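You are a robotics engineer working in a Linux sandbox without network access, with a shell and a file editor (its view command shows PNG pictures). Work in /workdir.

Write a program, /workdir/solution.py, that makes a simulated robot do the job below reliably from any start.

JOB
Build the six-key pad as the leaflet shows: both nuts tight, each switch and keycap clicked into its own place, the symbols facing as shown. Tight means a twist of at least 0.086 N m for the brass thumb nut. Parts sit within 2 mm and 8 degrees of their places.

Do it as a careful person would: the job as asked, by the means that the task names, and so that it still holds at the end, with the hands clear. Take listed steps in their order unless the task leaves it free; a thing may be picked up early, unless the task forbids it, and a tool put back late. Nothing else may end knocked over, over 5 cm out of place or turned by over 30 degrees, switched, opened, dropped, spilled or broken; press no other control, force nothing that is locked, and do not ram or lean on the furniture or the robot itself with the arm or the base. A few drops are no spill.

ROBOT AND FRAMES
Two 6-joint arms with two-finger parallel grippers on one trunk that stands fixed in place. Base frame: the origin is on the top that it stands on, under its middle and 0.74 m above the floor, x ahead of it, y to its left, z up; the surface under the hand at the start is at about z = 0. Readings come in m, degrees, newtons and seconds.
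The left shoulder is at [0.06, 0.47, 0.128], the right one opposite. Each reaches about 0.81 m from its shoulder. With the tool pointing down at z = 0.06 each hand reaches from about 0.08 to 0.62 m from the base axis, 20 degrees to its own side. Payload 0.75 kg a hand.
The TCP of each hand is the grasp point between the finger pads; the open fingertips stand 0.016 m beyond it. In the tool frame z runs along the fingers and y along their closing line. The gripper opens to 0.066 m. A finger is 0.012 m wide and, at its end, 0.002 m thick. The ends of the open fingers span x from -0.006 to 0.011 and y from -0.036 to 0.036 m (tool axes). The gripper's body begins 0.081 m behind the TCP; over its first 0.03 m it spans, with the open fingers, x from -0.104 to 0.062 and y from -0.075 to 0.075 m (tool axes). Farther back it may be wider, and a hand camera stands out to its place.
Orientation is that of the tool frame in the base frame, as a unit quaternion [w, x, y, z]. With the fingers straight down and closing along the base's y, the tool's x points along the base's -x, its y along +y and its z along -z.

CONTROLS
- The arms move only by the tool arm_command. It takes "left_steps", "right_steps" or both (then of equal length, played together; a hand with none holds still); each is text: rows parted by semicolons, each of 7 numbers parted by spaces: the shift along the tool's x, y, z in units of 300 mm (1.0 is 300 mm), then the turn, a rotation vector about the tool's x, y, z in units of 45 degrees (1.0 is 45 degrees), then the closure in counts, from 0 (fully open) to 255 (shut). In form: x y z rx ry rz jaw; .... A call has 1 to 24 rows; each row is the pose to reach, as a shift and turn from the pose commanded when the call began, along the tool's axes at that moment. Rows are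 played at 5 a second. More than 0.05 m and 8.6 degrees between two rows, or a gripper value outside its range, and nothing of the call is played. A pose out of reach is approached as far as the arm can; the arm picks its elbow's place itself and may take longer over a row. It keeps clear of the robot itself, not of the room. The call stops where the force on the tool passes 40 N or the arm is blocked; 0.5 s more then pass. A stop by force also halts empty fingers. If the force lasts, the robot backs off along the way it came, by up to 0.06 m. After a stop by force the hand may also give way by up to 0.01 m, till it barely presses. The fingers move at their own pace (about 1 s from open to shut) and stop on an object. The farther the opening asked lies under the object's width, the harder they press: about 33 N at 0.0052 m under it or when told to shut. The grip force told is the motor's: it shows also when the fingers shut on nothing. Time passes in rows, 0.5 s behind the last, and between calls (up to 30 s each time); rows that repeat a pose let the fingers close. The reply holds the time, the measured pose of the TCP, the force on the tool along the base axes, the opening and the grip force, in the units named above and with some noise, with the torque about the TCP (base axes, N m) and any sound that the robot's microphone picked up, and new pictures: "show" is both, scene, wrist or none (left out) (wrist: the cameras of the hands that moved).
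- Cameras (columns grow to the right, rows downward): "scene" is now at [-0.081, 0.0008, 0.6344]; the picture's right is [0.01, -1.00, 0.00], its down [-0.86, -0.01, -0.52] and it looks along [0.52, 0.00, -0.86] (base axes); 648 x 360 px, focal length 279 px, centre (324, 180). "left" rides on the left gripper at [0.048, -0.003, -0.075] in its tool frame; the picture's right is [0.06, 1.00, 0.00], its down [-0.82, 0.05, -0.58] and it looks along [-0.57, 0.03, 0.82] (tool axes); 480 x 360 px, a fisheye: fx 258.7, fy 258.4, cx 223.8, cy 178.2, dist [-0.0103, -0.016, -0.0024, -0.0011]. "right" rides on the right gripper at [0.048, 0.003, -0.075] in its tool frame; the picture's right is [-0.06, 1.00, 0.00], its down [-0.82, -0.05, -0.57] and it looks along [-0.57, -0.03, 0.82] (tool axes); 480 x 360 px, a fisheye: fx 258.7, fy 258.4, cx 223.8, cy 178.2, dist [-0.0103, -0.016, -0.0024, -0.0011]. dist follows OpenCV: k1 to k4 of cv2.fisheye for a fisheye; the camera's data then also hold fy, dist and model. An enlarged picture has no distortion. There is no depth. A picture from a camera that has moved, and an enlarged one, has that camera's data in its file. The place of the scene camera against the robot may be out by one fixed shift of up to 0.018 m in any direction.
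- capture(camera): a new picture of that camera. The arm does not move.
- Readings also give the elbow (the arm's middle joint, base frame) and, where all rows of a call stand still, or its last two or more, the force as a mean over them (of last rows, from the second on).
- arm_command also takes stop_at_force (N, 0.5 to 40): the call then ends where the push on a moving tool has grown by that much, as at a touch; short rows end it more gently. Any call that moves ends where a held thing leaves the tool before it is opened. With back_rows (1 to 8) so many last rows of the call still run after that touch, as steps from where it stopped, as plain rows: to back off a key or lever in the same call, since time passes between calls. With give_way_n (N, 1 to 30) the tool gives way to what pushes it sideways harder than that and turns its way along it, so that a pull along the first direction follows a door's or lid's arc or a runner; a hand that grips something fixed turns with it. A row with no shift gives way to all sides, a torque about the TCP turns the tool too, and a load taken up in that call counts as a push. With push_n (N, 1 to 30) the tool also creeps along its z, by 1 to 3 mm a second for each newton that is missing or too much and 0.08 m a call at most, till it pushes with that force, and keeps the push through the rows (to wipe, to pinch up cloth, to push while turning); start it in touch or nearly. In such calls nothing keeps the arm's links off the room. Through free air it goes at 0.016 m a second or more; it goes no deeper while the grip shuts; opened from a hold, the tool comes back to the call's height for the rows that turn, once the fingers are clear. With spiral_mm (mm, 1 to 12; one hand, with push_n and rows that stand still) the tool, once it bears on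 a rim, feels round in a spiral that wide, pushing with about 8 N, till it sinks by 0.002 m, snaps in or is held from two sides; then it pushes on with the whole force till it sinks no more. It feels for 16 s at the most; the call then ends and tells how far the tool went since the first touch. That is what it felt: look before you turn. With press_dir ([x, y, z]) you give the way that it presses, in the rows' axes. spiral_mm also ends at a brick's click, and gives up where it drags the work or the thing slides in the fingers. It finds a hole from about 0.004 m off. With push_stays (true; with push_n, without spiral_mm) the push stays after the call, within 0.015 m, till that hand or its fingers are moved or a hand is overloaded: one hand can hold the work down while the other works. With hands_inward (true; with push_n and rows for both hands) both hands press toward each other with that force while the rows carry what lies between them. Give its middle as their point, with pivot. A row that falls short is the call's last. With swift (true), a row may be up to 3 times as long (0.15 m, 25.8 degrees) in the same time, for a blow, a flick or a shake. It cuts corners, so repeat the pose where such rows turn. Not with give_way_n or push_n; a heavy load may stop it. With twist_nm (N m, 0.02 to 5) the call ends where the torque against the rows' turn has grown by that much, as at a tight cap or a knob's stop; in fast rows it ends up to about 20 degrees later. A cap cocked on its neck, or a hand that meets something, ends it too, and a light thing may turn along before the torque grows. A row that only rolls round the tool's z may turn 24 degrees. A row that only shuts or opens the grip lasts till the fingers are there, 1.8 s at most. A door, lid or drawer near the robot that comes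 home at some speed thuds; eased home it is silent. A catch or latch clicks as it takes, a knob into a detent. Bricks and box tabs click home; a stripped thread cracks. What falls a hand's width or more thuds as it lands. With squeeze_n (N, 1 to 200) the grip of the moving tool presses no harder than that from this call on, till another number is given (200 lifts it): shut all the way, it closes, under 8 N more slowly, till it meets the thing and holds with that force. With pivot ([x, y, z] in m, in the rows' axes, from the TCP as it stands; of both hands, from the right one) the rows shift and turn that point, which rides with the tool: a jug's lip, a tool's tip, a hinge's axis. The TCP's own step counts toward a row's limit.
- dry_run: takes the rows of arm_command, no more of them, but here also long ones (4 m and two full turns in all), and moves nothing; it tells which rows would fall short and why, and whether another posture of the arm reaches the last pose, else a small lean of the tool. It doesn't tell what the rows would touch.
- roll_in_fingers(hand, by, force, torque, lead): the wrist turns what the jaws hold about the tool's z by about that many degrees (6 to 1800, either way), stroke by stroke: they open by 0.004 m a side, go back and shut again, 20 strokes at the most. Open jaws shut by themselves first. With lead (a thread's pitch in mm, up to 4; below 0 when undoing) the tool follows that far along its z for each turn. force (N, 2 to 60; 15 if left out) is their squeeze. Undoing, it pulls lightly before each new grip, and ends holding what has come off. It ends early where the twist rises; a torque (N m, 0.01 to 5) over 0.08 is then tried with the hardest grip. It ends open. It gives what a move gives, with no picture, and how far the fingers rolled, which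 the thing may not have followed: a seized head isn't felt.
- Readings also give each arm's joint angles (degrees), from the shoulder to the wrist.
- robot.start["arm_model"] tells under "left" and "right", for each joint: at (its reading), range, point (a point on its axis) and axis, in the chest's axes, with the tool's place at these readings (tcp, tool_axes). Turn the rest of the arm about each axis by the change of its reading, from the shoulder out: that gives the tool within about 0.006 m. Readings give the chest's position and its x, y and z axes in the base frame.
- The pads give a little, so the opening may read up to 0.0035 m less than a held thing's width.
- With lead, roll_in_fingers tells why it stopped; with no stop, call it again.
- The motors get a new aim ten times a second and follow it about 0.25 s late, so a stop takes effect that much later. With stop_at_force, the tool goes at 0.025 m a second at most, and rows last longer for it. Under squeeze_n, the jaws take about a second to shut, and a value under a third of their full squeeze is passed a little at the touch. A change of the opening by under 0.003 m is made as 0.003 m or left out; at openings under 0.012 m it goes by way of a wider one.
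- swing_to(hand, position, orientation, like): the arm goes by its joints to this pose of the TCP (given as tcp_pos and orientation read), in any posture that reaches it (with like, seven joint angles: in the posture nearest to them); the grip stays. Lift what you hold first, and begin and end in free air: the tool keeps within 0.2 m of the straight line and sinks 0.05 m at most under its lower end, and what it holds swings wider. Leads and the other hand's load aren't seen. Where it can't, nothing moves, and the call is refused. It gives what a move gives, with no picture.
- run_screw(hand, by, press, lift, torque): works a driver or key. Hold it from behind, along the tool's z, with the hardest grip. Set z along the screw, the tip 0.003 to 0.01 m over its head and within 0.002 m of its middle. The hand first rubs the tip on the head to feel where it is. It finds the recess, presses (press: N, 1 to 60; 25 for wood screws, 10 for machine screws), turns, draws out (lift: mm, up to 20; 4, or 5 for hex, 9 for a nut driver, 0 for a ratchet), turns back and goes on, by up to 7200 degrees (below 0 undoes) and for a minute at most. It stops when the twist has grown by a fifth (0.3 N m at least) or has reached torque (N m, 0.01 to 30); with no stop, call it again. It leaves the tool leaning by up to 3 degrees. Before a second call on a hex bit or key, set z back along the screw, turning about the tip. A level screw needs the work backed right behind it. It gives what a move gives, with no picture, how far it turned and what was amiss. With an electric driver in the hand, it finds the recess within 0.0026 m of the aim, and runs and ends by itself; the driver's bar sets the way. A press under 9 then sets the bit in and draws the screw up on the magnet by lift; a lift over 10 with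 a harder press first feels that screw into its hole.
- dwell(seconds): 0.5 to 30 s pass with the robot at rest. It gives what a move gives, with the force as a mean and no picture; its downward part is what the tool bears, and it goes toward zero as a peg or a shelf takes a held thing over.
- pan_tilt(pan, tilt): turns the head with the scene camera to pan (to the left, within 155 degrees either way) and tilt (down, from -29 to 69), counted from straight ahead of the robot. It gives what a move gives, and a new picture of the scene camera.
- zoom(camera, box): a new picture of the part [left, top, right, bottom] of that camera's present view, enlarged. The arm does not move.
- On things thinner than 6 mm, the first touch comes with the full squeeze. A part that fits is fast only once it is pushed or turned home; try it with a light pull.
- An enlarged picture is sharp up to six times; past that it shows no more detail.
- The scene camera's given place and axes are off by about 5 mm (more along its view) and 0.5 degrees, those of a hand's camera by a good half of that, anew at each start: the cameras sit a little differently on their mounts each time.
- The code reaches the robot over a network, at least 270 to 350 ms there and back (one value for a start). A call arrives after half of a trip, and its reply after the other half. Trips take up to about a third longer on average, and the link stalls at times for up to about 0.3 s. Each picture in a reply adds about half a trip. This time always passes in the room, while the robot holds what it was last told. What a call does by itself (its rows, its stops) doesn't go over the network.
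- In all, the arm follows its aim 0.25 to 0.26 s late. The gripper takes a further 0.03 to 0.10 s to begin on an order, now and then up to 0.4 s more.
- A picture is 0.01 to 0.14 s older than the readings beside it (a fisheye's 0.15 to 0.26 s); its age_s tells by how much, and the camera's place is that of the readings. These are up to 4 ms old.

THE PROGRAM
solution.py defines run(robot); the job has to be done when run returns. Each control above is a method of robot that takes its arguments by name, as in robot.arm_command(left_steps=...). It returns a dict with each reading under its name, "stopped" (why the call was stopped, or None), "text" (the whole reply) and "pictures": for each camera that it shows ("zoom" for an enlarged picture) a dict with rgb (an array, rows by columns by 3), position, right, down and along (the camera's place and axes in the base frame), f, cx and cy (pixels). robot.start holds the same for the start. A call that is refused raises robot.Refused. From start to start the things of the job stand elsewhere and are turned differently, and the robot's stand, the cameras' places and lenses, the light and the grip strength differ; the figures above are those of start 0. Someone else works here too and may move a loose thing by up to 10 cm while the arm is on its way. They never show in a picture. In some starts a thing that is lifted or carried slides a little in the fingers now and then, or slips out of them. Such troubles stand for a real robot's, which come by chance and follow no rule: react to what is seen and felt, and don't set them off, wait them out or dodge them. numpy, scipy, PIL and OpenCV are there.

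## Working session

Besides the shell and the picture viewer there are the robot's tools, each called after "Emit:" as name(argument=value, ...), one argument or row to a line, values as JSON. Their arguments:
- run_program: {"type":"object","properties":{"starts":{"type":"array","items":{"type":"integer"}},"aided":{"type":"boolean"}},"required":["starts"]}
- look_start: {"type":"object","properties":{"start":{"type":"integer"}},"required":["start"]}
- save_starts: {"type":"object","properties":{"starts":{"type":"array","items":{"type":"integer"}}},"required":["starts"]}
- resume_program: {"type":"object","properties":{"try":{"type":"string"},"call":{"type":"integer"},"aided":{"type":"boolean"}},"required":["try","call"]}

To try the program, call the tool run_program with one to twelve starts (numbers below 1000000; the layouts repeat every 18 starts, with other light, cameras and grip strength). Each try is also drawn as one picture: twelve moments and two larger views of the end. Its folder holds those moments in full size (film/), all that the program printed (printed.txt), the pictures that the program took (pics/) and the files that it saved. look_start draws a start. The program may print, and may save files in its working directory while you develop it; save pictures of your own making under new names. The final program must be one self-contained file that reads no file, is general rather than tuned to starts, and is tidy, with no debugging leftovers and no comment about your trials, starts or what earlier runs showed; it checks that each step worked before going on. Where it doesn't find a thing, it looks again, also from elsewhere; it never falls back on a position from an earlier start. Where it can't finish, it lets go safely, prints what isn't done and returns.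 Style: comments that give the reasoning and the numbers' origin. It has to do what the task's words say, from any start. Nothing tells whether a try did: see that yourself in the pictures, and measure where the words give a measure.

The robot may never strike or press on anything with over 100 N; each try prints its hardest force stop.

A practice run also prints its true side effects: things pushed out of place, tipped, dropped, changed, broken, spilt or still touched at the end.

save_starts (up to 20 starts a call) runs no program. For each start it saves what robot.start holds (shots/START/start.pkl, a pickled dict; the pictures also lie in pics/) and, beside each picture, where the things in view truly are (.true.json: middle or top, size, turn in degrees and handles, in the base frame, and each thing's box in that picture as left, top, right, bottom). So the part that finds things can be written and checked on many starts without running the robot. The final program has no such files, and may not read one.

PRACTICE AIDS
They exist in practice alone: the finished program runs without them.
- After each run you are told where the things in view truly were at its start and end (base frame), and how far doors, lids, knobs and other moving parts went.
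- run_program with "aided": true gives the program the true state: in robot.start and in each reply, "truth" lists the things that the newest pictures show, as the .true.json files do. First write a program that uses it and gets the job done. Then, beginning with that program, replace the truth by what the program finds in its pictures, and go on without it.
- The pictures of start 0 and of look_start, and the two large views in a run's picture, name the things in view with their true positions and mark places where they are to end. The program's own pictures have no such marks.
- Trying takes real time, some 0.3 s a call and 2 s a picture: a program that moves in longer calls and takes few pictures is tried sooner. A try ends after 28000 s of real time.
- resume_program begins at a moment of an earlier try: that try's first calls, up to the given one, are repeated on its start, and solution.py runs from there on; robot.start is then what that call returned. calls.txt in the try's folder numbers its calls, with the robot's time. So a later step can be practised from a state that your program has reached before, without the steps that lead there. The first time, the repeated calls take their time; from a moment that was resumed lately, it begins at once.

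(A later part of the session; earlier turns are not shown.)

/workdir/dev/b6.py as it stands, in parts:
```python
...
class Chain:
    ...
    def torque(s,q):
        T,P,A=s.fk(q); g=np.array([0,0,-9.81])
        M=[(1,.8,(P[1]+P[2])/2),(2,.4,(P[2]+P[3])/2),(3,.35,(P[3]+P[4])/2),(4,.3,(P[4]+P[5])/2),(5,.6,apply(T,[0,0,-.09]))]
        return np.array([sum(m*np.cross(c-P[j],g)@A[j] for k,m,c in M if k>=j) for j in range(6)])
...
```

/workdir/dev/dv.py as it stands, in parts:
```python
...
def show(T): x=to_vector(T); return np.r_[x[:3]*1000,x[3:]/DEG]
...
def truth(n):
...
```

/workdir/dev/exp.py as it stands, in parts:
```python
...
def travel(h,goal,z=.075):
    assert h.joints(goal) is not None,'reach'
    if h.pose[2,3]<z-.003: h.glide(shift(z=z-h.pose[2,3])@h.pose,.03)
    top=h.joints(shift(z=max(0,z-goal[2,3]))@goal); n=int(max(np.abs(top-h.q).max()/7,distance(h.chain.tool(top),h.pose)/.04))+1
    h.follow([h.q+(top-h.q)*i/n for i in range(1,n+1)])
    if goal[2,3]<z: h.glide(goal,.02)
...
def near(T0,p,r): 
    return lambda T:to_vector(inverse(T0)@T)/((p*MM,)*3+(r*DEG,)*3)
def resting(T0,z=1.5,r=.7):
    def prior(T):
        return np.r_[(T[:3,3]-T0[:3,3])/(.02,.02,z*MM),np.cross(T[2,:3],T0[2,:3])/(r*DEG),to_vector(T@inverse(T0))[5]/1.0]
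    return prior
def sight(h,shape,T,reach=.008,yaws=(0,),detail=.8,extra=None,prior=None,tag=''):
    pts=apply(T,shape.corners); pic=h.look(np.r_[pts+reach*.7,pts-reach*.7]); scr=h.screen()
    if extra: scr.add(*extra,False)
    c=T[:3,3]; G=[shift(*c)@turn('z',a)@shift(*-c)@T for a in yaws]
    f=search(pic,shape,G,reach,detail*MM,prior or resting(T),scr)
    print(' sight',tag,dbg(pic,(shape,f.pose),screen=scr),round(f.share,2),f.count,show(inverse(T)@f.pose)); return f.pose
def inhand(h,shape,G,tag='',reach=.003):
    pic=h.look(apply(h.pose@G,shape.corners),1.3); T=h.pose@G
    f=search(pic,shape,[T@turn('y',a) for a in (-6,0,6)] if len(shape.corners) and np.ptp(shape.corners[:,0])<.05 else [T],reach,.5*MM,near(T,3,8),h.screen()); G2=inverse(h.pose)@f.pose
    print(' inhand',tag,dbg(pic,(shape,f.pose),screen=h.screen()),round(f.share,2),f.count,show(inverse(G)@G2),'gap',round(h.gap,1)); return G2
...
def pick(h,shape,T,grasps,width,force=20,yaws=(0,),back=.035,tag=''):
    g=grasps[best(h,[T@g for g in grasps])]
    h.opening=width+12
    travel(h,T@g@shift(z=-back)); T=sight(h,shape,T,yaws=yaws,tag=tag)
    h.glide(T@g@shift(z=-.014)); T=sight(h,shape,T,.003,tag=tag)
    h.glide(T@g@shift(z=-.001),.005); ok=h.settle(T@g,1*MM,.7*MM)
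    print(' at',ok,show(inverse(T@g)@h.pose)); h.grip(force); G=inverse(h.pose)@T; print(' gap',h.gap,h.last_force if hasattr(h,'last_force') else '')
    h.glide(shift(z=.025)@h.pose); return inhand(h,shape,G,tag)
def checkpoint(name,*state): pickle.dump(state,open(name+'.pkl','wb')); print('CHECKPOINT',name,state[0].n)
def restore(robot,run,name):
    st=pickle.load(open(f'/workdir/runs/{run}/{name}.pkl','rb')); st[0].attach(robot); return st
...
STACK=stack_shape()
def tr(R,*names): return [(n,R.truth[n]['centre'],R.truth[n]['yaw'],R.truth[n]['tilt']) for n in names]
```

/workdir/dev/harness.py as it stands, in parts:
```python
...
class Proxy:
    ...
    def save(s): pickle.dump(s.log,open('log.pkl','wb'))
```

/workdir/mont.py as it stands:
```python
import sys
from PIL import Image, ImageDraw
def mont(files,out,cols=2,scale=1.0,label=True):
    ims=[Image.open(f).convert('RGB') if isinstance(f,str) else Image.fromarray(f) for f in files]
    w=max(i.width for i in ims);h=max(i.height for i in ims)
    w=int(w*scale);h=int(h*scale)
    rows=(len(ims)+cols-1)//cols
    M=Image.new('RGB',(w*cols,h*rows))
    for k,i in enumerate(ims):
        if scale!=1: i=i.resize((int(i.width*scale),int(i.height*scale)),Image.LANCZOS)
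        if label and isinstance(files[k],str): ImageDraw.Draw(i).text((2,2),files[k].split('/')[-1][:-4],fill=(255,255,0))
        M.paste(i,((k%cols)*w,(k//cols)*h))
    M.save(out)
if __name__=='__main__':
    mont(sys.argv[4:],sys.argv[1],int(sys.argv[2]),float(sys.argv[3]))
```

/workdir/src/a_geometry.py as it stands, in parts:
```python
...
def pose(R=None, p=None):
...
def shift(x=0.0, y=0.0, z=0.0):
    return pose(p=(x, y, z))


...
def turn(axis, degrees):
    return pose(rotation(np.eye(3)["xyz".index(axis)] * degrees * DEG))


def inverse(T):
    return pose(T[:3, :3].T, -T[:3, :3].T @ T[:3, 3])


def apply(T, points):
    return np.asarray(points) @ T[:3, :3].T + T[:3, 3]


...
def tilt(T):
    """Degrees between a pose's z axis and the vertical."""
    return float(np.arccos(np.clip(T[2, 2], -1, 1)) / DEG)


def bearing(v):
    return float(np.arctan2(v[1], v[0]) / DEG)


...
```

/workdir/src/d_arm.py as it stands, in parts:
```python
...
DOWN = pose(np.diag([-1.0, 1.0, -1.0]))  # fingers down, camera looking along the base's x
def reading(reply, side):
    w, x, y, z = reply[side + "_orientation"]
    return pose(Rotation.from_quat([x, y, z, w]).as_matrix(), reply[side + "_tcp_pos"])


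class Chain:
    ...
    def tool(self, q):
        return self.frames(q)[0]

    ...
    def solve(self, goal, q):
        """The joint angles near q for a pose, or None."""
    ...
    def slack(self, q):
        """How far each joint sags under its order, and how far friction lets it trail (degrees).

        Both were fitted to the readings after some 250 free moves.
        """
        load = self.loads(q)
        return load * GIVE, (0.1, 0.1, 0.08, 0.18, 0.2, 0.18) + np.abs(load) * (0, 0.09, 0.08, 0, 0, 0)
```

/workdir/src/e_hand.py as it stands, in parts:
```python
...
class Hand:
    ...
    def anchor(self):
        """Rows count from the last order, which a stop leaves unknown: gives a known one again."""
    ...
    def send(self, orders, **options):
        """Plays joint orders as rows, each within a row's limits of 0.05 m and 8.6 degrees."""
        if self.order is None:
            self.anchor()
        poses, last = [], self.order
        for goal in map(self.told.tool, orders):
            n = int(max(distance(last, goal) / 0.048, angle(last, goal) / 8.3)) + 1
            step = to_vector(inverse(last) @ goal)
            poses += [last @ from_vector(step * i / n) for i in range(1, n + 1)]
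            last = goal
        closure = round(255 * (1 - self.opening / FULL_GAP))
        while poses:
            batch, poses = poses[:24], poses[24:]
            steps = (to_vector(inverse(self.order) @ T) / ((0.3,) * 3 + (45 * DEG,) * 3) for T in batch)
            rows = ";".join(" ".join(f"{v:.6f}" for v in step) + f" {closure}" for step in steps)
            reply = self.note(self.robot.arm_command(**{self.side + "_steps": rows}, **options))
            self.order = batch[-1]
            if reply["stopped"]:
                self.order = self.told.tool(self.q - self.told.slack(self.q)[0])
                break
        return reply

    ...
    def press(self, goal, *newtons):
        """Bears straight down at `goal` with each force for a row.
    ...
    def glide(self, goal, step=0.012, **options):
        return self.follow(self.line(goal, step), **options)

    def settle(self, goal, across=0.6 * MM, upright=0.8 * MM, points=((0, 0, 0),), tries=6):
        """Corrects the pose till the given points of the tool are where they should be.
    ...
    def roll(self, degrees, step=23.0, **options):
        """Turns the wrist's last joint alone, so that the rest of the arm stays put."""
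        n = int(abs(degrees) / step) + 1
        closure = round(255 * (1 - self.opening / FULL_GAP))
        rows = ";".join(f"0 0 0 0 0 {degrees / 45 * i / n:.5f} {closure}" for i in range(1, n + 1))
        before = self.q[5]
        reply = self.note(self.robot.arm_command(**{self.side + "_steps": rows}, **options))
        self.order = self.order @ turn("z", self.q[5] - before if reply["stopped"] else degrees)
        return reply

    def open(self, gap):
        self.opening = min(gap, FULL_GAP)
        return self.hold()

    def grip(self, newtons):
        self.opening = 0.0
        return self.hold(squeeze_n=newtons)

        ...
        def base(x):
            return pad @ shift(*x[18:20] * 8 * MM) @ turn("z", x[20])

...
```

```bash
cd /workdir && head -3 runs/018_start105/calls.txt | cut -c1-150; sed -n '105,140p' runs/018_start105/calls.txt | cut -c1-100; wc -l runs/018_start105/calls.txt
```

```text
1 0.9 s swing_to
2 3.8 s arm_command
3 4.1 s zoom
105 163.0 s arm_command
106 164.8 s arm_command
107 165.2 s zoom
108 165.8 s zoom
109 166.3 s zoom
110 168.2 s arm_command
111 170.1 s arm_command
112 171.3 s arm_command
113 171.6 s zoom
114 173.1 s arm_command
115 173.4 s zoom
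116 174.9 s arm_command
117 176.3 s arm_command
118 177.8 s arm_command
119 178.3 s zoom
120 179.9 s arm_command
121 181.8 s arm_command
122 183.0 s arm_command
123 183.4 s zoom
124 184.0 s zoom
125 185.9 s arm_command
126 187.0 s arm_command
127 188.0 s arm_command
128 189.1 s arm_command
129 190.1 s arm_command
130 191.6 s arm_command
131 191.9 s zoom
132 233.8 s roll_in_fingers
133 234.2 s zoom
134 268.1 s roll_in_fingers
135 268.4 s zoom
136 295.3 s roll_in_fingers
137 295.7 s zoom
138 329.6 s roll_in_fingers
139 329.9 s zoom
139 runs/018_start105/calls.txt
```

Emit:
resume_program(
  try="018_start105",
  call=129,
  aided=true,
)

```text
start 105: the program ran to its end; ended at 313 s after 67 calls; force stops 0; side effects: wj pad nut1 is still touched; picture: runs/020_start105/film.png
truly, at the start (base frame, m): keypad base middle [0.265, 0.011, 0.016], turned -88.0 degrees; keypad circuit board middle [0.36, 0.226, 0.016], turned -91.0 degrees; switch plate middle [0.348, -0.218, 0.017], turned -89.0 degrees; brass thumb nut middle [0.435, -0.025, 0.006], turned 0.0 degrees; brass thumb nut middle [0.355, -0.023, 0.006], turned 155.0 degrees; red key switch middle [0.169, 0.346, 0.008], turned -101.0 degrees; yellow key switch middle [0.19, 0.146, 0.008], turned -99.0 degrees; blue key switch middle [0.341, 0.387, 0.008], turned 75.0 degrees; brown key switch middle [0.179, -0.024, 0.008], turned 49.0 degrees; green key switch middle [0.371, 0.08, 0.008], turned 54.0 degrees; purple key switch middle [0.416, 0.201, 0.008], turned -38.0 degrees; white keycap middle [0.225, -0.154, 0.006], turned 2.0 degrees; teal keycap middle [0.17, -0.273, 0.006], turned -116.0 degrees; grey keycap middle [0.207, -0.227, 0.006], turned -130.0 degrees; orange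 keycap middle [0.388, -0.095, 0.006], turned -50.0 degrees; black keycap middle [0.132, 0.075, 0.006], turned 134.0 degrees
truly, at the end (base frame, m): keypad base middle [0.252, 0.033, 0.016], turned -96.0 degrees; keypad circuit board middle [0.261, 0.033, 0.021], turned -96.0 degrees; switch plate middle [0.252, 0.034, 0.023], turned -96.0 degrees; brass thumb nut middle [0.435, -0.025, 0.006], turned 0.0 degrees; brass thumb nut middle [0.245, -0.041, 0.032], turned -5.0 degrees; red key switch middle [0.169, 0.346, 0.008], turned -101.0 degrees; yellow key switch middle [0.19, 0.146, 0.008], turned -99.0 degrees; blue key switch middle [0.341, 0.387, 0.008], turned 75.0 degrees; brown key switch middle [0.179, -0.024, 0.008], turned 49.0 degrees; green key switch middle [0.371, 0.08, 0.008], turned 54.0 degrees; purple key switch middle [0.416, 0.201, 0.008], turned -38.0 degrees; white keycap middle [0.225, -0.154, 0.006], turned 2.0 degrees; teal keycap middle [0.17, -0.273, 0.006], turned -116.0 degrees; grey keycap middle [0.207, -0.227, 0.006], turned -130.0 degrees; orange keycap middle [0.388, -0.095, 0.006], turned -50.0 degrees; black keycap middle [0.132, 0.075, 0.006], turned 134.0 degrees
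0.006], 0.0, 0)]
CHECKPOINT s1 154
 sight nut 7 0.84 318 [ 0.11  0.05 -0.52 -0.11 -0.1  -1.9 ]
2 t 241.2 nut [ 0.71  0.75 -2.22] axis -2.6274983406061097 [ 0.23 -0.83] [np.float64(0.02), np.float64(0.02)] [('keypad base', [0.265, 0.008, 0.016], -88.0, 0), ('brass thumb nut', [0.435, -0.025, 0.006], 0.0, 0)]
CHECKPOINT s2 160
 sight nut 8 0.8 316 [ 0.05  0.8  -0.4  -0.07 -0.06 -2.1 ]
3 t 252.8 nut [ 1.37  0.28 -2.62] axis -2.0667762641447744 [ 1.5 -0.9] [np.float64(0.03), np.float64(0.0)] [('keypad base', [0.265, 0.007, 0.016], -88.0, 0), ('brass thumb nut', [0.435, -0.025, 0.006], 0.0, 0)]
CHECKPOINT s3 166
 sight nut 9 0.77 313 [-0.39  0.49 -0.63  0.01  0.07  3.48]
4 t 264.6 nut [ 1.99  0.32 -3.25] axis -1.615037203576272 [ 2.21 -0.28] [np.float64(0.02), np.float64(-0.03)] [('keypad base', [0.265, 0.006, 0.016], -88.0, 0), ('brass thumb nut', [0.435, -0.025, 0.006], 0.0, 0)]
CHECKPOINT s4 172
 sight nut 10 0.76 313 [ 0.64 -0.44 -0.51  0.09  0.01 -1.38]
5 t 276.2 nut [ 1.29 -0.01 -3.76] axis -1.066796683980562 [ 1.82 -0.84] [np.float64(0.02), np.float64(0.04)] [('keypad base', [0.265, 0.007, 0.016], -88.0, 0), ('brass thumb nut', [0.435, -0.025, 0.006], 0.0, 0)]
CHECKPOINT s5 178
 sight nut 11 0.76 309 [-0.4   0.41 -0.63 -0.04  0.01  0.2 ]
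6 t 287.6 nut [ 1.85  0.11 -4.39] axis -0.37030669414527606 [ 2.92 -0.76] [np.float64(0.0), np.float64(-0.01)] [('keypad base', [0.265, 0.007, 0.016], -88.0, 0), ('brass thumb nut', [0.435, -0.025, 0.006], 0.0, 0)]
CHECKPOINT s6 184
  [187 295s] arm_command stopped in row 5 (right hand): the held thing left the tool; the commanded pose is now the measured one ['stopped in row 5 (right hand): the held thing left the tool; the commanded pose is now the measured one']
  [189 300s] arm_command  ['right hand out of reach, approached as far as the arm can: row 13 (row 13: joint 6 at its end (1 is at the shoulder); short by 0.001 m and 14.0 degrees)']
 sight nut 12 0.03 314 [-3.42 -1.77  0.01 -0.    0.03 -0.45]
7 t 299.8 nut [ 2.15  3.94 -4.41] axis -0.13849872131492297 [-3.17 -0.03] [np.float64(0.08), np.float64(-0.04)] [('keypad base', [0.257, 0.034, 0.016], -92.0, 0), ('brass thumb nut', [0.435, -0.025, 0.006], 0.0, 0)]
CHECKPOINT s7 190
 sight nut 13 0.04 281 [ 3.03 -2.37 -0.04  0.04  0.   -5.93]
8 t 312.1 nut [-1.47  2.65 -4.45] axis 0.10212592139248193 [-5.77 -0.85] [np.float64(0.0), np.float64(0.01)] [('keypad base', [0.252, 0.033, 0.016], -96.0, 0), ('brass thumb nut', [0.435, -0.025, 0.006], 0.0, 0)]
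CHECKPOINT s8 196
```

```bash
cd /workdir
sed -i 's/self.order = self.told.tool(self.q - self.told.slack(self.q)\[0\])\n                break/XX/' src/e_hand.py && python3 - <<'EOF'
p='/workdir/src/e_hand.py'; s=open(p).read()
s=s.replace('''                self.order = self.told.tool(self.q - self.told.slack(self.q)[0])
                break''','''                self.order = reading(reply, self.side)
                break''')
s=s.replace('''        before = self.q[5]
''','').replace('''self.order @ turn("z", self.q[5] - before if reply["stopped"] else degrees)''','''reading(reply, self.side) if reply["stopped"] else self.order @ turn("z", degrees)''')
open(p,'w').write(s)
EOF
cat > solution.py <<'EOF'
import sys; sys.path.insert(0,'/workdir/dev')
from exp import *
def yaws(R):
    r=R.capture(camera='right'); t=r['truth']; t=t if isinstance(t,list) else t['things']
    return [(x['centre'],x['yaw']) for x in t if x['name']=='keypad base' or (x['name']=='brass thumb nut' and x['centre'][2]>.02)]
def run(robot):
    R,H,pad,T=restore(robot,'020_start105','s6'); h=H['right']
    axis=inverse(h.chain.flange)[:3,3]*(1,1,0)
    g=turn('z',bearing(-h.pose[:3,0]))@DOWN; goal=shift(*(T[:3,3]+[0,0,.004]-g[:3,:3]@axis))@g
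    print(h.settle(goal,.6*MM,1*MM),yaws(R))
    h.grip(30); print(h.gap,h.force,h.pose[:3,3]*1e3); h.press(h.pose,4,8,12,12); print(h.gap,h.force,h.pose[:3,3]*1e3)
    for k in range(3):
        r=h.roll(80,8,twist_nm=.06); print(h.q[5],h.torque[2],h.force,h.pose[:3,3]*1e3,yaws(R))
        if r['stopped']: break
    checkpoint('seat',R,H,pad,T)
    h.press(h.pose,4,8,12,12)
    for k in range(14):
        r=h.roll(4); o=h.told.solve(h.order,h.q); print(round(h.q[5],1),round(o[5]-h.q[5],1),h.torque[2],h.force,round(h.gap,1),yaws(R))
    R.save()
EOF
```

```text
(no output)
```

Emit:
resume_program(
  try="020_start105",
  call=184,
  aided=true,
)

```text
start 105: the program ran to its end; ended at 323 s after 37 calls; force stops 0; side effects: wj pad nut1 is still touched; picture: runs/021_start105/film.png
truly, at the start (base frame, m): keypad base middle [0.265, 0.011, 0.016], turned -88.0 degrees; keypad circuit board middle [0.36, 0.226, 0.016], turned -91.0 degrees; switch plate middle [0.348, -0.218, 0.017], turned -89.0 degrees; brass thumb nut middle [0.435, -0.025, 0.006], turned 0.0 degrees; brass thumb nut middle [0.355, -0.023, 0.006], turned 155.0 degrees; red key switch middle [0.169, 0.346, 0.008], turned -101.0 degrees; yellow key switch middle [0.19, 0.146, 0.008], turned -99.0 degrees; blue key switch middle [0.341, 0.387, 0.008], turned 75.0 degrees; brown key switch middle [0.179, -0.024, 0.008], turned 49.0 degrees; green key switch middle [0.371, 0.08, 0.008], turned 54.0 degrees; purple key switch middle [0.416, 0.201, 0.008], turned -38.0 degrees; white keycap middle [0.225, -0.154, 0.006], turned 2.0 degrees; teal keycap middle [0.17, -0.273, 0.006], turned -116.0 degrees; grey keycap middle [0.207, -0.227, 0.006], turned -130.0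 degrees; orange keycap middle [0.388, -0.095, 0.006], turned -50.0 degrees; black keycap middle [0.132, 0.075, 0.006], turned 134.0 degrees
truly, at the end (base frame, m): keypad base middle [0.264, 0.006, 0.016], turned -89.0 degrees; keypad circuit board middle [0.273, 0.007, 0.021], turned -89.0 degrees; switch plate middle [0.264, 0.007, 0.023], turned -89.0 degrees; brass thumb nut middle [0.435, -0.025, 0.006], turned 0.0 degrees; brass thumb nut middle [0.266, -0.069, 0.032], turned -6.0 degrees; red key switch middle [0.169, 0.346, 0.008], turned -101.0 degrees; yellow key switch middle [0.19, 0.146, 0.008], turned -99.0 degrees; blue key switch middle [0.341, 0.387, 0.008], turned 75.0 degrees; brown key switch middle [0.179, -0.024, 0.008], turned 49.0 degrees; green key switch middle [0.371, 0.08, 0.008], turned 54.0 degrees; purple key switch middle [0.416, 0.201, 0.008], turned -38.0 degrees; white keycap middle [0.225, -0.154, 0.006], turned 2.0 degrees; teal keycap middle [0.17, -0.273, 0.006], turned -116.0 degrees; grey keycap middle [0.207, -0.227, 0.006], turned -130.0 degrees; orange keycap middle [0.388, -0.095, 0.006], turned -50.0 degrees; black keycap middle [0.132, 0.075, 0.006], turned 134.0 degrees
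True [([0.265, 0.007, 0.016], -88.0), ([0.267, -0.068, 0.032], 75.0)]
16.799999999999997 [0.4 0.1 0.1] [266.25 -65.17  30.5 ]
16.799999999999997 [ 0.8  1.5 11.5] [266.16 -65.27  30.3 ]
  [191 298s] arm_command stopped in row 9 (right hand): the torque grew by the amount asked; the commanded pose is now the measured one ['stopped in row 9 (right hand): the torque grew by the amount asked; the commanded pose is now the measured one']
-89.8181851222446 -0.06 [1.2 2.3 2. ] [266.74 -67.64  29.6 ] [([0.264, 0.006, 0.016], -89.0), ([0.266, -0.069, 0.032], 16.0)]
CHECKPOINT seat 192
-87.8 2.0 0.08 [2.  3.5 6.2] 16.8 [([0.264, 0.006, 0.016], -89.0), ([0.266, -0.069, 0.032], 14.0)]
-84.1 2.3 0.13 [1.5 2.5 6.7] 16.8 [([0.264, 0.006, 0.016], -89.0), ([0.266, -0.069, 0.032], 10.0)]
-79.6 1.8 0.08 [2.  3.1 4.7] 17.0 [([0.264, 0.006, 0.016], -89.0), ([0.266, -0.069, 0.032], 10.0)]
-75.0 1.1 0.08 [0.9 2.3 4.3] 17.0 [([0.264, 0.006, 0.016], -89.0), ([0.266, -0.069, 0.032], 9.0)]
-71.1 1.3 0.04 [1.7 1.3 4.1] 16.8 [([0.264, 0.006, 0.016], -89.0), ([0.266, -0.069, 0.032], 9.0)]
-67.1 1.2 -0.01 [ 0.1 -0.3  0.2] 16.7 [([0.264, 0.006, 0.016], -89.0), ([0.266, -0.069, 0.032], 9.0)]
-62.5 0.7 -0.02 [-1.5 -2.8  2.3] 16.3 [([0.264, 0.006, 0.016], -89.0), ([0.266, -0.069, 0.032], 9.0)]
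-59.2 1.3 0.05 [0.3 2.2 3.2] 16.0 [([0.264, 0.006, 0.016], -89.0), ([0.266, -0.069, 0.032], 9.0)]
-55.6 1.8 0.17 [ 0.8 -0.7  2.8] 15.8 [([0.264, 0.006, 0.016], -89.0), ([0.266, -0.069, 0.032], 9.0)]
-51.8 2.0 0.15 [2.5 1.5 5.1] 15.8 [([0.264, 0.006, 0.016], -89.0), ([0.266, -0.069, 0.032], 7.0)]
-48.0 2.2 0.18 [3.  5.2 5.6] 15.8 [([0.264, 0.006, 0.016], -89.0), ([0.266, -0.069, 0.032], 4.0)]
-44.1 2.3 0.19 [1.8 4.7 4.7] 16.0 [([0.264, 0.006, 0.016], -89.0), ([0.266, -0.069, 0.032], 1.0)]
-40.2 2.4 0.24 [-0.9 -2.6  1.4] 16.0 [([0.264, 0.006, 0.016], -89.0), ([0.266, -0.069, 0.032], -2.0)]
-36.3 2.5 0.22 [-0.7 -0.7  5.2] 16.0 [([0.264, 0.006, 0.016], -89.0), ([0.266, -0.069, 0.032], -5.0)]
```

```bash
cd /workdir
cat > solution.py <<'EOF'
import sys; sys.path.insert(0,'/workdir/dev')
from exp import *
def yaws(R):
    r=R.capture(camera='right'); t=r['truth']; t=t if isinstance(t,list) else t['things']
    return [x['yaw'] for x in t if x['name']=='keypad base' or (x['name']=='brass thumb nut' and x['centre'][2]>.02)]
def run(robot):
    R,H,pad,T=restore(robot,'021_start105','seat'); h=H['right']
    h.grip(200); h.press(h.pose,4,8,12,16,16)
    for k in range(20):
        r=h.roll(8,4); o=h.told.solve(h.order,h.q); print(round(h.q[5],1),round(o[5]-h.q[5],1),h.torque[2],h.force[2],round(h.gap,1),yaws(R))
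    R.save()
EOF
```

```text
(no output)
```

Emit:
resume_program(
  try="021_start105",
  call=192,
  aided=true,
)

```text
start 105: the program ran to its end; ended at 342 s after 42 calls; force stops 0; side effects: wj pad plate is still touched; picture: runs/022_start105/film.png
truly, at the start (base frame, m): keypad base middle [0.265, 0.011, 0.016], turned -88.0 degrees; keypad circuit board middle [0.36, 0.226, 0.016], turned -91.0 degrees; switch plate middle [0.348, -0.218, 0.017], turned -89.0 degrees; brass thumb nut middle [0.435, -0.025, 0.006], turned 0.0 degrees; brass thumb nut middle [0.355, -0.023, 0.006], turned 155.0 degrees; red key switch middle [0.169, 0.346, 0.008], turned -101.0 degrees; yellow key switch middle [0.19, 0.146, 0.008], turned -99.0 degrees; blue key switch middle [0.341, 0.387, 0.008], turned 75.0 degrees; brown key switch middle [0.179, -0.024, 0.008], turned 49.0 degrees; green key switch middle [0.371, 0.08, 0.008], turned 54.0 degrees; purple key switch middle [0.416, 0.201, 0.008], turned -38.0 degrees; white keycap middle [0.225, -0.154, 0.006], turned 2.0 degrees; teal keycap middle [0.17, -0.273, 0.006], turned -116.0 degrees; grey keycap middle [0.207, -0.227, 0.006], turned -130.0 degrees; orange keycap middle [0.388, -0.095, 0.006], turned -50.0 degrees; black keycap middle [0.132, 0.075, 0.006], turned 134.0 degrees
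truly, at the end (base frame, m): keypad base middle [0.268, 0.008, 0.016], turned -86.0 degrees; keypad circuit board middle [0.276, 0.009, 0.021], turned -86.0 degrees; switch plate middle [0.267, 0.009, 0.023], turned -86.0 degrees; brass thumb nut middle [0.435, -0.025, 0.006], turned 0.0 degrees; brass thumb nut middle [0.273, -0.067, 0.032], turned -8.0 degrees; red key switch middle [0.169, 0.346, 0.008], turned -101.0 degrees; yellow key switch middle [0.19, 0.146, 0.008], turned -99.0 degrees; blue key switch middle [0.341, 0.387, 0.008], turned 75.0 degrees; brown key switch middle [0.179, -0.024, 0.008], turned 49.0 degrees; green key switch middle [0.371, 0.08, 0.008], turned 54.0 degrees; purple key switch middle [0.416, 0.201, 0.008], turned -38.0 degrees; white keycap middle [0.225, -0.154, 0.006], turned 2.0 degrees; teal keycap middle [0.17, -0.273, 0.006], turned -116.0 degrees; grey keycap middle [0.207, -0.227, 0.006], turned -130.0 degrees; orange keycap middle [0.388, -0.095, 0.006], turned -50.0 degrees; black keycap middle [0.132, 0.075, 0.006], turned 134.0 degrees
-84.2 2.2 0.08 6.3 16.8 [-89.0, 10.0]
-76.0 1.9 0.08 5.2 17.0 [-89.0, 9.0]
-67.6 1.5 0.03 4.0 16.7 [-89.0, 9.0]
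-59.2 1.1 0.01 5.7 16.0 [-89.0, 9.0]
-52.1 2.0 0.15 4.2 15.8 [-89.0, 7.0]
-44.5 2.4 0.21 4.0 16.0 [-89.0, 1.0]
-36.6 2.5 0.21 5.3 16.0 [-89.0, -4.0]
-28.2 2.1 0.2 4.2 16.5 [-89.0, -7.0]
-20.5 2.4 0.12 7.4 16.8 [-89.0, -8.0]
-11.5 1.4 0.1 6.2 16.3 [-89.0, -9.0]
-3.9 1.8 0.06 8.3 15.8 [-89.0, -9.0]
4.2 1.7 0.04 8.0 15.8 [-89.0, -9.0]
12.1 1.8 0.12 4.7 15.8 [-89.0, -9.0]
20.4 1.4 0.04 12.1 15.5 [-89.0, -9.0]
28.2 1.7 0.09 8.5 15.1 [-89.0, -9.0]
36.2 1.6 0.07 10.6 14.5 [-89.0, -9.0]
43.8 2.0 0.13 8.8 13.9 [-89.0, -10.0]
51.9 2.0 0.12 7.6 13.8 [-89.0, -10.0]
  [231 340s] arm_command stopped in row 3 (right hand): the held thing left the tool; the commanded pose is now the measured one ['stopped in row 3 (right hand): the held thing left the tool; the commanded pose is now the measured one']
60.5 0.0 -0.04 2.7 0.0 [-86.0, -8.0]
68.4 0.1 0.03 2.2 0.0 [-86.0, -8.0]
```

```bash
cd /workdir
cat >> dev/exp.py <<'EOF'
def rest(T,shape):
    return shift(z=-apply(T,shape.corners)[:,2].min())@T
def swpose(x,y,yaw,tilt_): return rest(shift(x,y)@turn('z',yaw)@turn('y',tilt_),SW)
def swgrasp(T,lean,deep=2,z=.6):
    "hand leaning toward the stem by lean, camera side down"
    yaw=bearing(T[:3,2]); Rr=turn('z',yaw+180)@DOWN@turn('y',-lean)
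    return inverse(T)@shift(*apply(T,(0,0,z*MM)))@Rr@shift(z=deep*MM)
def place(h,shape,G,T,opening,drop=.0008,back=.02):
    goal=T@inverse(G); travel(h,shift(z=.02)@goal); G=inhand(h,shape,G); goal=T@inverse(G)
    h.glide(shift(z=drop+.002)@goal,.005); ok=h.settle(shift(z=drop)@goal,3*MM,.6*MM,[G[:3,3]]); print(' place',ok,'low',apply(h.pose@G,shape.corners)[:,2].min()*1e3,h.force)
    T=h.pose@G; h.open(opening); h.glide(h.pose@shift(z=-back)); return T
EOF
cat > solution.py <<'EOF'
import sys; sys.path.insert(0,'/workdir/dev')
from exp import *
def run(robot):
    R,H,pads=restore(robot,'016_start105','plate'); h=H['right']; pad=pads['right']; name='brown key switch'
    pad=sight(h,STACK,pad,.004,prior=resting(pad,1,.2),tag='pad')
    t=R.truth[name]; T=swpose(*t['centre'][:2],t['yaw'],101)@shift(z=-1.5*MM)
    g=swgrasp(T,0); G=pick(h,SW,T,[g,g@turn('z',180)],15.5,15,yaws=(-8,0,8),tag='lying')
    spot=np.array([.40,-.40]); out=bearing(spot-h.shoulder[:2])
    T=place(h,SW,G,swpose(*spot,out+180,101),26); T=sight(h,SW,T,.003); print(tr(R,name))
    checkpoint('staged',R,H,pad,T)
    G=pick(h,SW,T,[swgrasp(T,42)],15.5,15,tag='tilted'); print(h.q)
    T=place(h,SW,G,swpose(*spot,out+180,32),26); print(h.q); T=sight(h,SW,T,.004,prior=near(T,3,10)); print(tr(R,name),tilt(T))
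    checkpoint('propped',R,H,pad,T)
    G=pick(h,SW,T,[shift(z=2.5*MM)@DOWN@turn('z',180)],14,25,tag='top')
    print(show(G)); checkpoint('held',R,H,pad,G)
    R.save()
EOF
```

```text
(no output)
```

Emit:
resume_program(
  try="016_start105",
  call=108,
  aided=true,
)

```text
start 105: the program crashed; ended at 185 s after 16 calls; force stops 0; side effects: wj pad switch3 is still touched; picture: runs/023_start105/film.png
truly, at the start (base frame, m): keypad base middle [0.265, 0.011, 0.016], turned -88.0 degrees; keypad circuit board middle [0.36, 0.226, 0.016], turned -91.0 degrees; switch plate middle [0.348, -0.218, 0.017], turned -89.0 degrees; brass thumb nut middle [0.435, -0.025, 0.006], turned 0.0 degrees; brass thumb nut middle [0.355, -0.023, 0.006], turned 155.0 degrees; red key switch middle [0.169, 0.346, 0.008], turned -101.0 degrees; yellow key switch middle [0.19, 0.146, 0.008], turned -99.0 degrees; blue key switch middle [0.341, 0.387, 0.008], turned 75.0 degrees; brown key switch middle [0.179, -0.024, 0.008], turned 49.0 degrees; green key switch middle [0.371, 0.08, 0.008], turned 54.0 degrees; purple key switch middle [0.416, 0.201, 0.008], turned -38.0 degrees; white keycap middle [0.225, -0.154, 0.006], turned 2.0 degrees; teal keycap middle [0.17, -0.273, 0.006], turned -116.0 degrees; grey keycap middle [0.207, -0.227, 0.006], turned -130.0 degrees; orange keycap middle [0.388, -0.095, 0.006], turned -50.0 degrees; black keycap middle [0.132, 0.075, 0.006], turned 134.0 degrees
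truly, at the end (base frame, m): keypad base middle [0.265, 0.011, 0.016], turned -88.0 degrees; keypad circuit board middle [0.273, 0.012, 0.021], turned -88.0 degrees; switch plate middle [0.264, 0.01, 0.023], turned -88.0 degrees; brass thumb nut middle [0.435, -0.025, 0.006], turned 0.0 degrees; brass thumb nut middle [0.355, -0.023, 0.006], turned 155.0 degrees; red key switch middle [0.169, 0.346, 0.008], turned -101.0 degrees; yellow key switch middle [0.19, 0.146, 0.008], turned -99.0 degrees; blue key switch middle [0.341, 0.387, 0.008], turned 75.0 degrees; brown key switch middle [0.179, -0.024, 0.032], turned 49.0 degrees; green key switch middle [0.371, 0.08, 0.008], turned 54.0 degrees; purple key switch middle [0.416, 0.201, 0.008], turned -38.0 degrees; white keycap middle [0.225, -0.154, 0.006], turned 2.0 degrees; teal keycap middle [0.17, -0.273, 0.006], turned -116.0 degrees; grey keycap middle [0.207, -0.227, 0.006], turned -130.0 degrees; orange keycap middle [0.388, -0.095, 0.006], turned -50.0 degrees; black keycap middle [0.132, 0.075, 0.006], turned 134.0 degrees
 sight pad 1 1.0 495 [ 0.12  0.18  0.07  0.05  0.01 -0.02]
 sight lying 2 0.87 492 [ 0.79  2.43 -0.1  -0.07  0.02  0.09]
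 sight lying 3 0.73 602 [ 0.01 -0.17 -0.14 -0.11 -0.06  0.04]
 at True [ 0.47  0.09  0.31 -0.05  0.07  0.02]
 gap 14.8 
 inhand lying 4 0.72 626 [-0.66 -0.22  1.17  0.12 -0.23 -0.09] gap 14.8
Traceback (most recent call last):
  File "solution.py", line 9, in run
    T=place(h,SW,G,swpose(*spot,out+180,101),26); T=sight(h,SW,T,.003); print(tr(R,name))
  File "/workdir/dev/exp.py", line 88, in place
    goal=T@inverse(G); travel(h,shift(z=.02)@goal); G=inhand(h,shape,G); goal=T@inverse(G)
                       ~~~~~~^^^^^^^^^^^^^^^^^^^^^
  File "/workdir/dev/exp.py", line 10, in travel
    assert h.joints(goal) is not None,'reach'
           ^^^^^^^^^^^^^^^^^^^^^^^^^^
AssertionError: reach
```

```bash
cd /workdir && sed -i 's/out=bearing(spot-h.shoulder\[:2\])/out=bearing(spot-h.shoulder[:2])+20/' solution.py
```

```text
(no output)
```

Emit:
resume_program(
  try="016_start105",
  call=108,
  aided=true,
)

```text
start 105: the program crashed; ended at 236 s after 46 calls; force stops 0; side effects: none; picture: runs/024_start105/film.png
truly, at the start (base frame, m): keypad base middle [0.265, 0.011, 0.016], turned -88.0 degrees; keypad circuit board middle [0.36, 0.226, 0.016], turned -91.0 degrees; switch plate middle [0.348, -0.218, 0.017], turned -89.0 degrees; brass thumb nut middle [0.435, -0.025, 0.006], turned 0.0 degrees; brass thumb nut middle [0.355, -0.023, 0.006], turned 155.0 degrees; red key switch middle [0.169, 0.346, 0.008], turned -101.0 degrees; yellow key switch middle [0.19, 0.146, 0.008], turned -99.0 degrees; blue key switch middle [0.341, 0.387, 0.008], turned 75.0 degrees; brown key switch middle [0.179, -0.024, 0.008], turned 49.0 degrees; green key switch middle [0.371, 0.08, 0.008], turned 54.0 degrees; purple key switch middle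 [0.416, 0.201, 0.008], turned -38.0 degrees; white keycap middle [0.225, -0.154, 0.006], turned 2.0 degrees; teal keycap middle [0.17, -0.273, 0.006], turned -116.0 degrees; grey keycap middle [0.207, -0.227, 0.006], turned -130.0 degrees; orange keycap middle [0.388, -0.095, 0.006], turned -50.0 degrees; black keycap middle [0.132, 0.075, 0.006], turned 134.0 degrees
truly, at the end (base frame, m): keypad base middle [0.265, 0.011, 0.016], turned -88.0 degrees; keypad circuit board middle [0.273, 0.012, 0.021], turned -88.0 degrees; switch plate middle [0.264, 0.01, 0.023], turned -88.0 degrees; brass thumb nut middle [0.435, -0.025, 0.006], turned 0.0 degrees; brass thumb nut middle [0.355, -0.023, 0.006], turned 155.0 degrees; red key switch middle [0.169, 0.346, 0.008], turned -101.0 degrees; yellow key switch middle [0.19, 0.146, 0.008], turned -99.0 degrees; blue key switch middle [0.341, 0.387, 0.008], turned 75.0 degrees; brown key switch middle [0.401, -0.402, 0.009], turned 32.0 degrees; green key switch middle [0.371, 0.08, 0.008], turned 54.0 degrees; purple key switch middle [0.416, 0.201, 0.008], turned -38.0 degrees; white keycap middle [0.225, -0.154, 0.006], turned 2.0 degrees; teal keycap middle [0.17, -0.273, 0.006], turned -116.0 degrees; grey keycap middle [0.207, -0.227, 0.006], turned -130.0 degrees; orange keycap middle [0.388, -0.095, 0.006], turned -50.0 degrees; black keycap middle [0.132, 0.075, 0.006], turned 134.0 degrees
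 sight pad 1 1.0 495 [ 0.12  0.18  0.07  0.05  0.01 -0.02]
 sight lying 2 0.86 500 [ 0.72  2.43 -0.05 -0.08 -0.    0.07]
 sight lying 3 0.74 626 [-0.08 -0.2  -0.21 -0.15 -0.07  0.07]
 at True [ 0.52  0.2   0.28  0.18  0.2  -0.03]
 gap 14.8 
 inhand lying 4 0.67 648 [-0.59 -0.18  0.31  0.1  -0.01 -0.09] gap 14.8
 inhand  5 0.58 644 [ 0.02  0.01  0.01 -0.04 -0.04  0.01] gap 14.8
 place True low 1.1271824726393642 [0.7 0.2 1.5]
 sight  6 0.79 577 [ 0.65  1.59 -0.43 -0.03  0.1   0.16]
[('brown key switch', [0.402, -0.404, 0.008], -148.0, 101)]
CHECKPOINT staged 131
 sight tilted 7 0.79 593 [ 0.57  0.85  0.99 -0.01  0.07 -0.19]
 sight tilted 8 0.41 670 [ 0.11  0.15  0.3   3.17 -0.15  0.85]
 at True [ 0.39  0.87  0.4  -0.09  0.11  0.31]
 gap 14.8 
 inhand tilted 9 0.56 702 [-0.55 -0.43  0.92 -0.58 -0.12  0.47] gap 14.8
[   1.21   -4.03  147.15   90.6    17.68 -112.47]
 inhand  10 0.53 683 [ 0.11  0.15 -0.14  0.86 -0.01  0.49] gap 14.8
 place True low 0.5790271917353682 [ 1.9 -0.5  1.9]
[ 16.64  28.34  92.41  -8.74  85.88 -10.45]
 sight  11 0.37 645 [ 0.82 -0.96  0.05  2.76  0.1   2.27]
[('brown key switch', [0.401, -0.402, 0.009], 32.0, 32)] 32.602020372072325
CHECKPOINT propped 154
Traceback (most recent call last):
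  File "solution.py", line 14, in run
    G=pick(h,SW,T,[shift(z=2.5*MM)@DOWN@turn('z',180)],14,25,tag='top')
  File "/workdir/dev/exp.py", line 60, in pick
    g=grasps[best(h,[T@g for g in grasps])]
             ~~~~^^^^^^^^^^^^^^^^^^^^^^^^^
  File "/workdir/dev/exp.py", line 58, in best
    return min(c)[1]
           ~~~^^^
ValueError: min() iterable argument is empty
```

```bash
cd /workdir && python3 mont.py pics/t.png 3 1 runs/024_start105/d00[3-5].png runs/024_start105/d00[89].png runs/024_start105/d011.png
```

```text
(no output)
```

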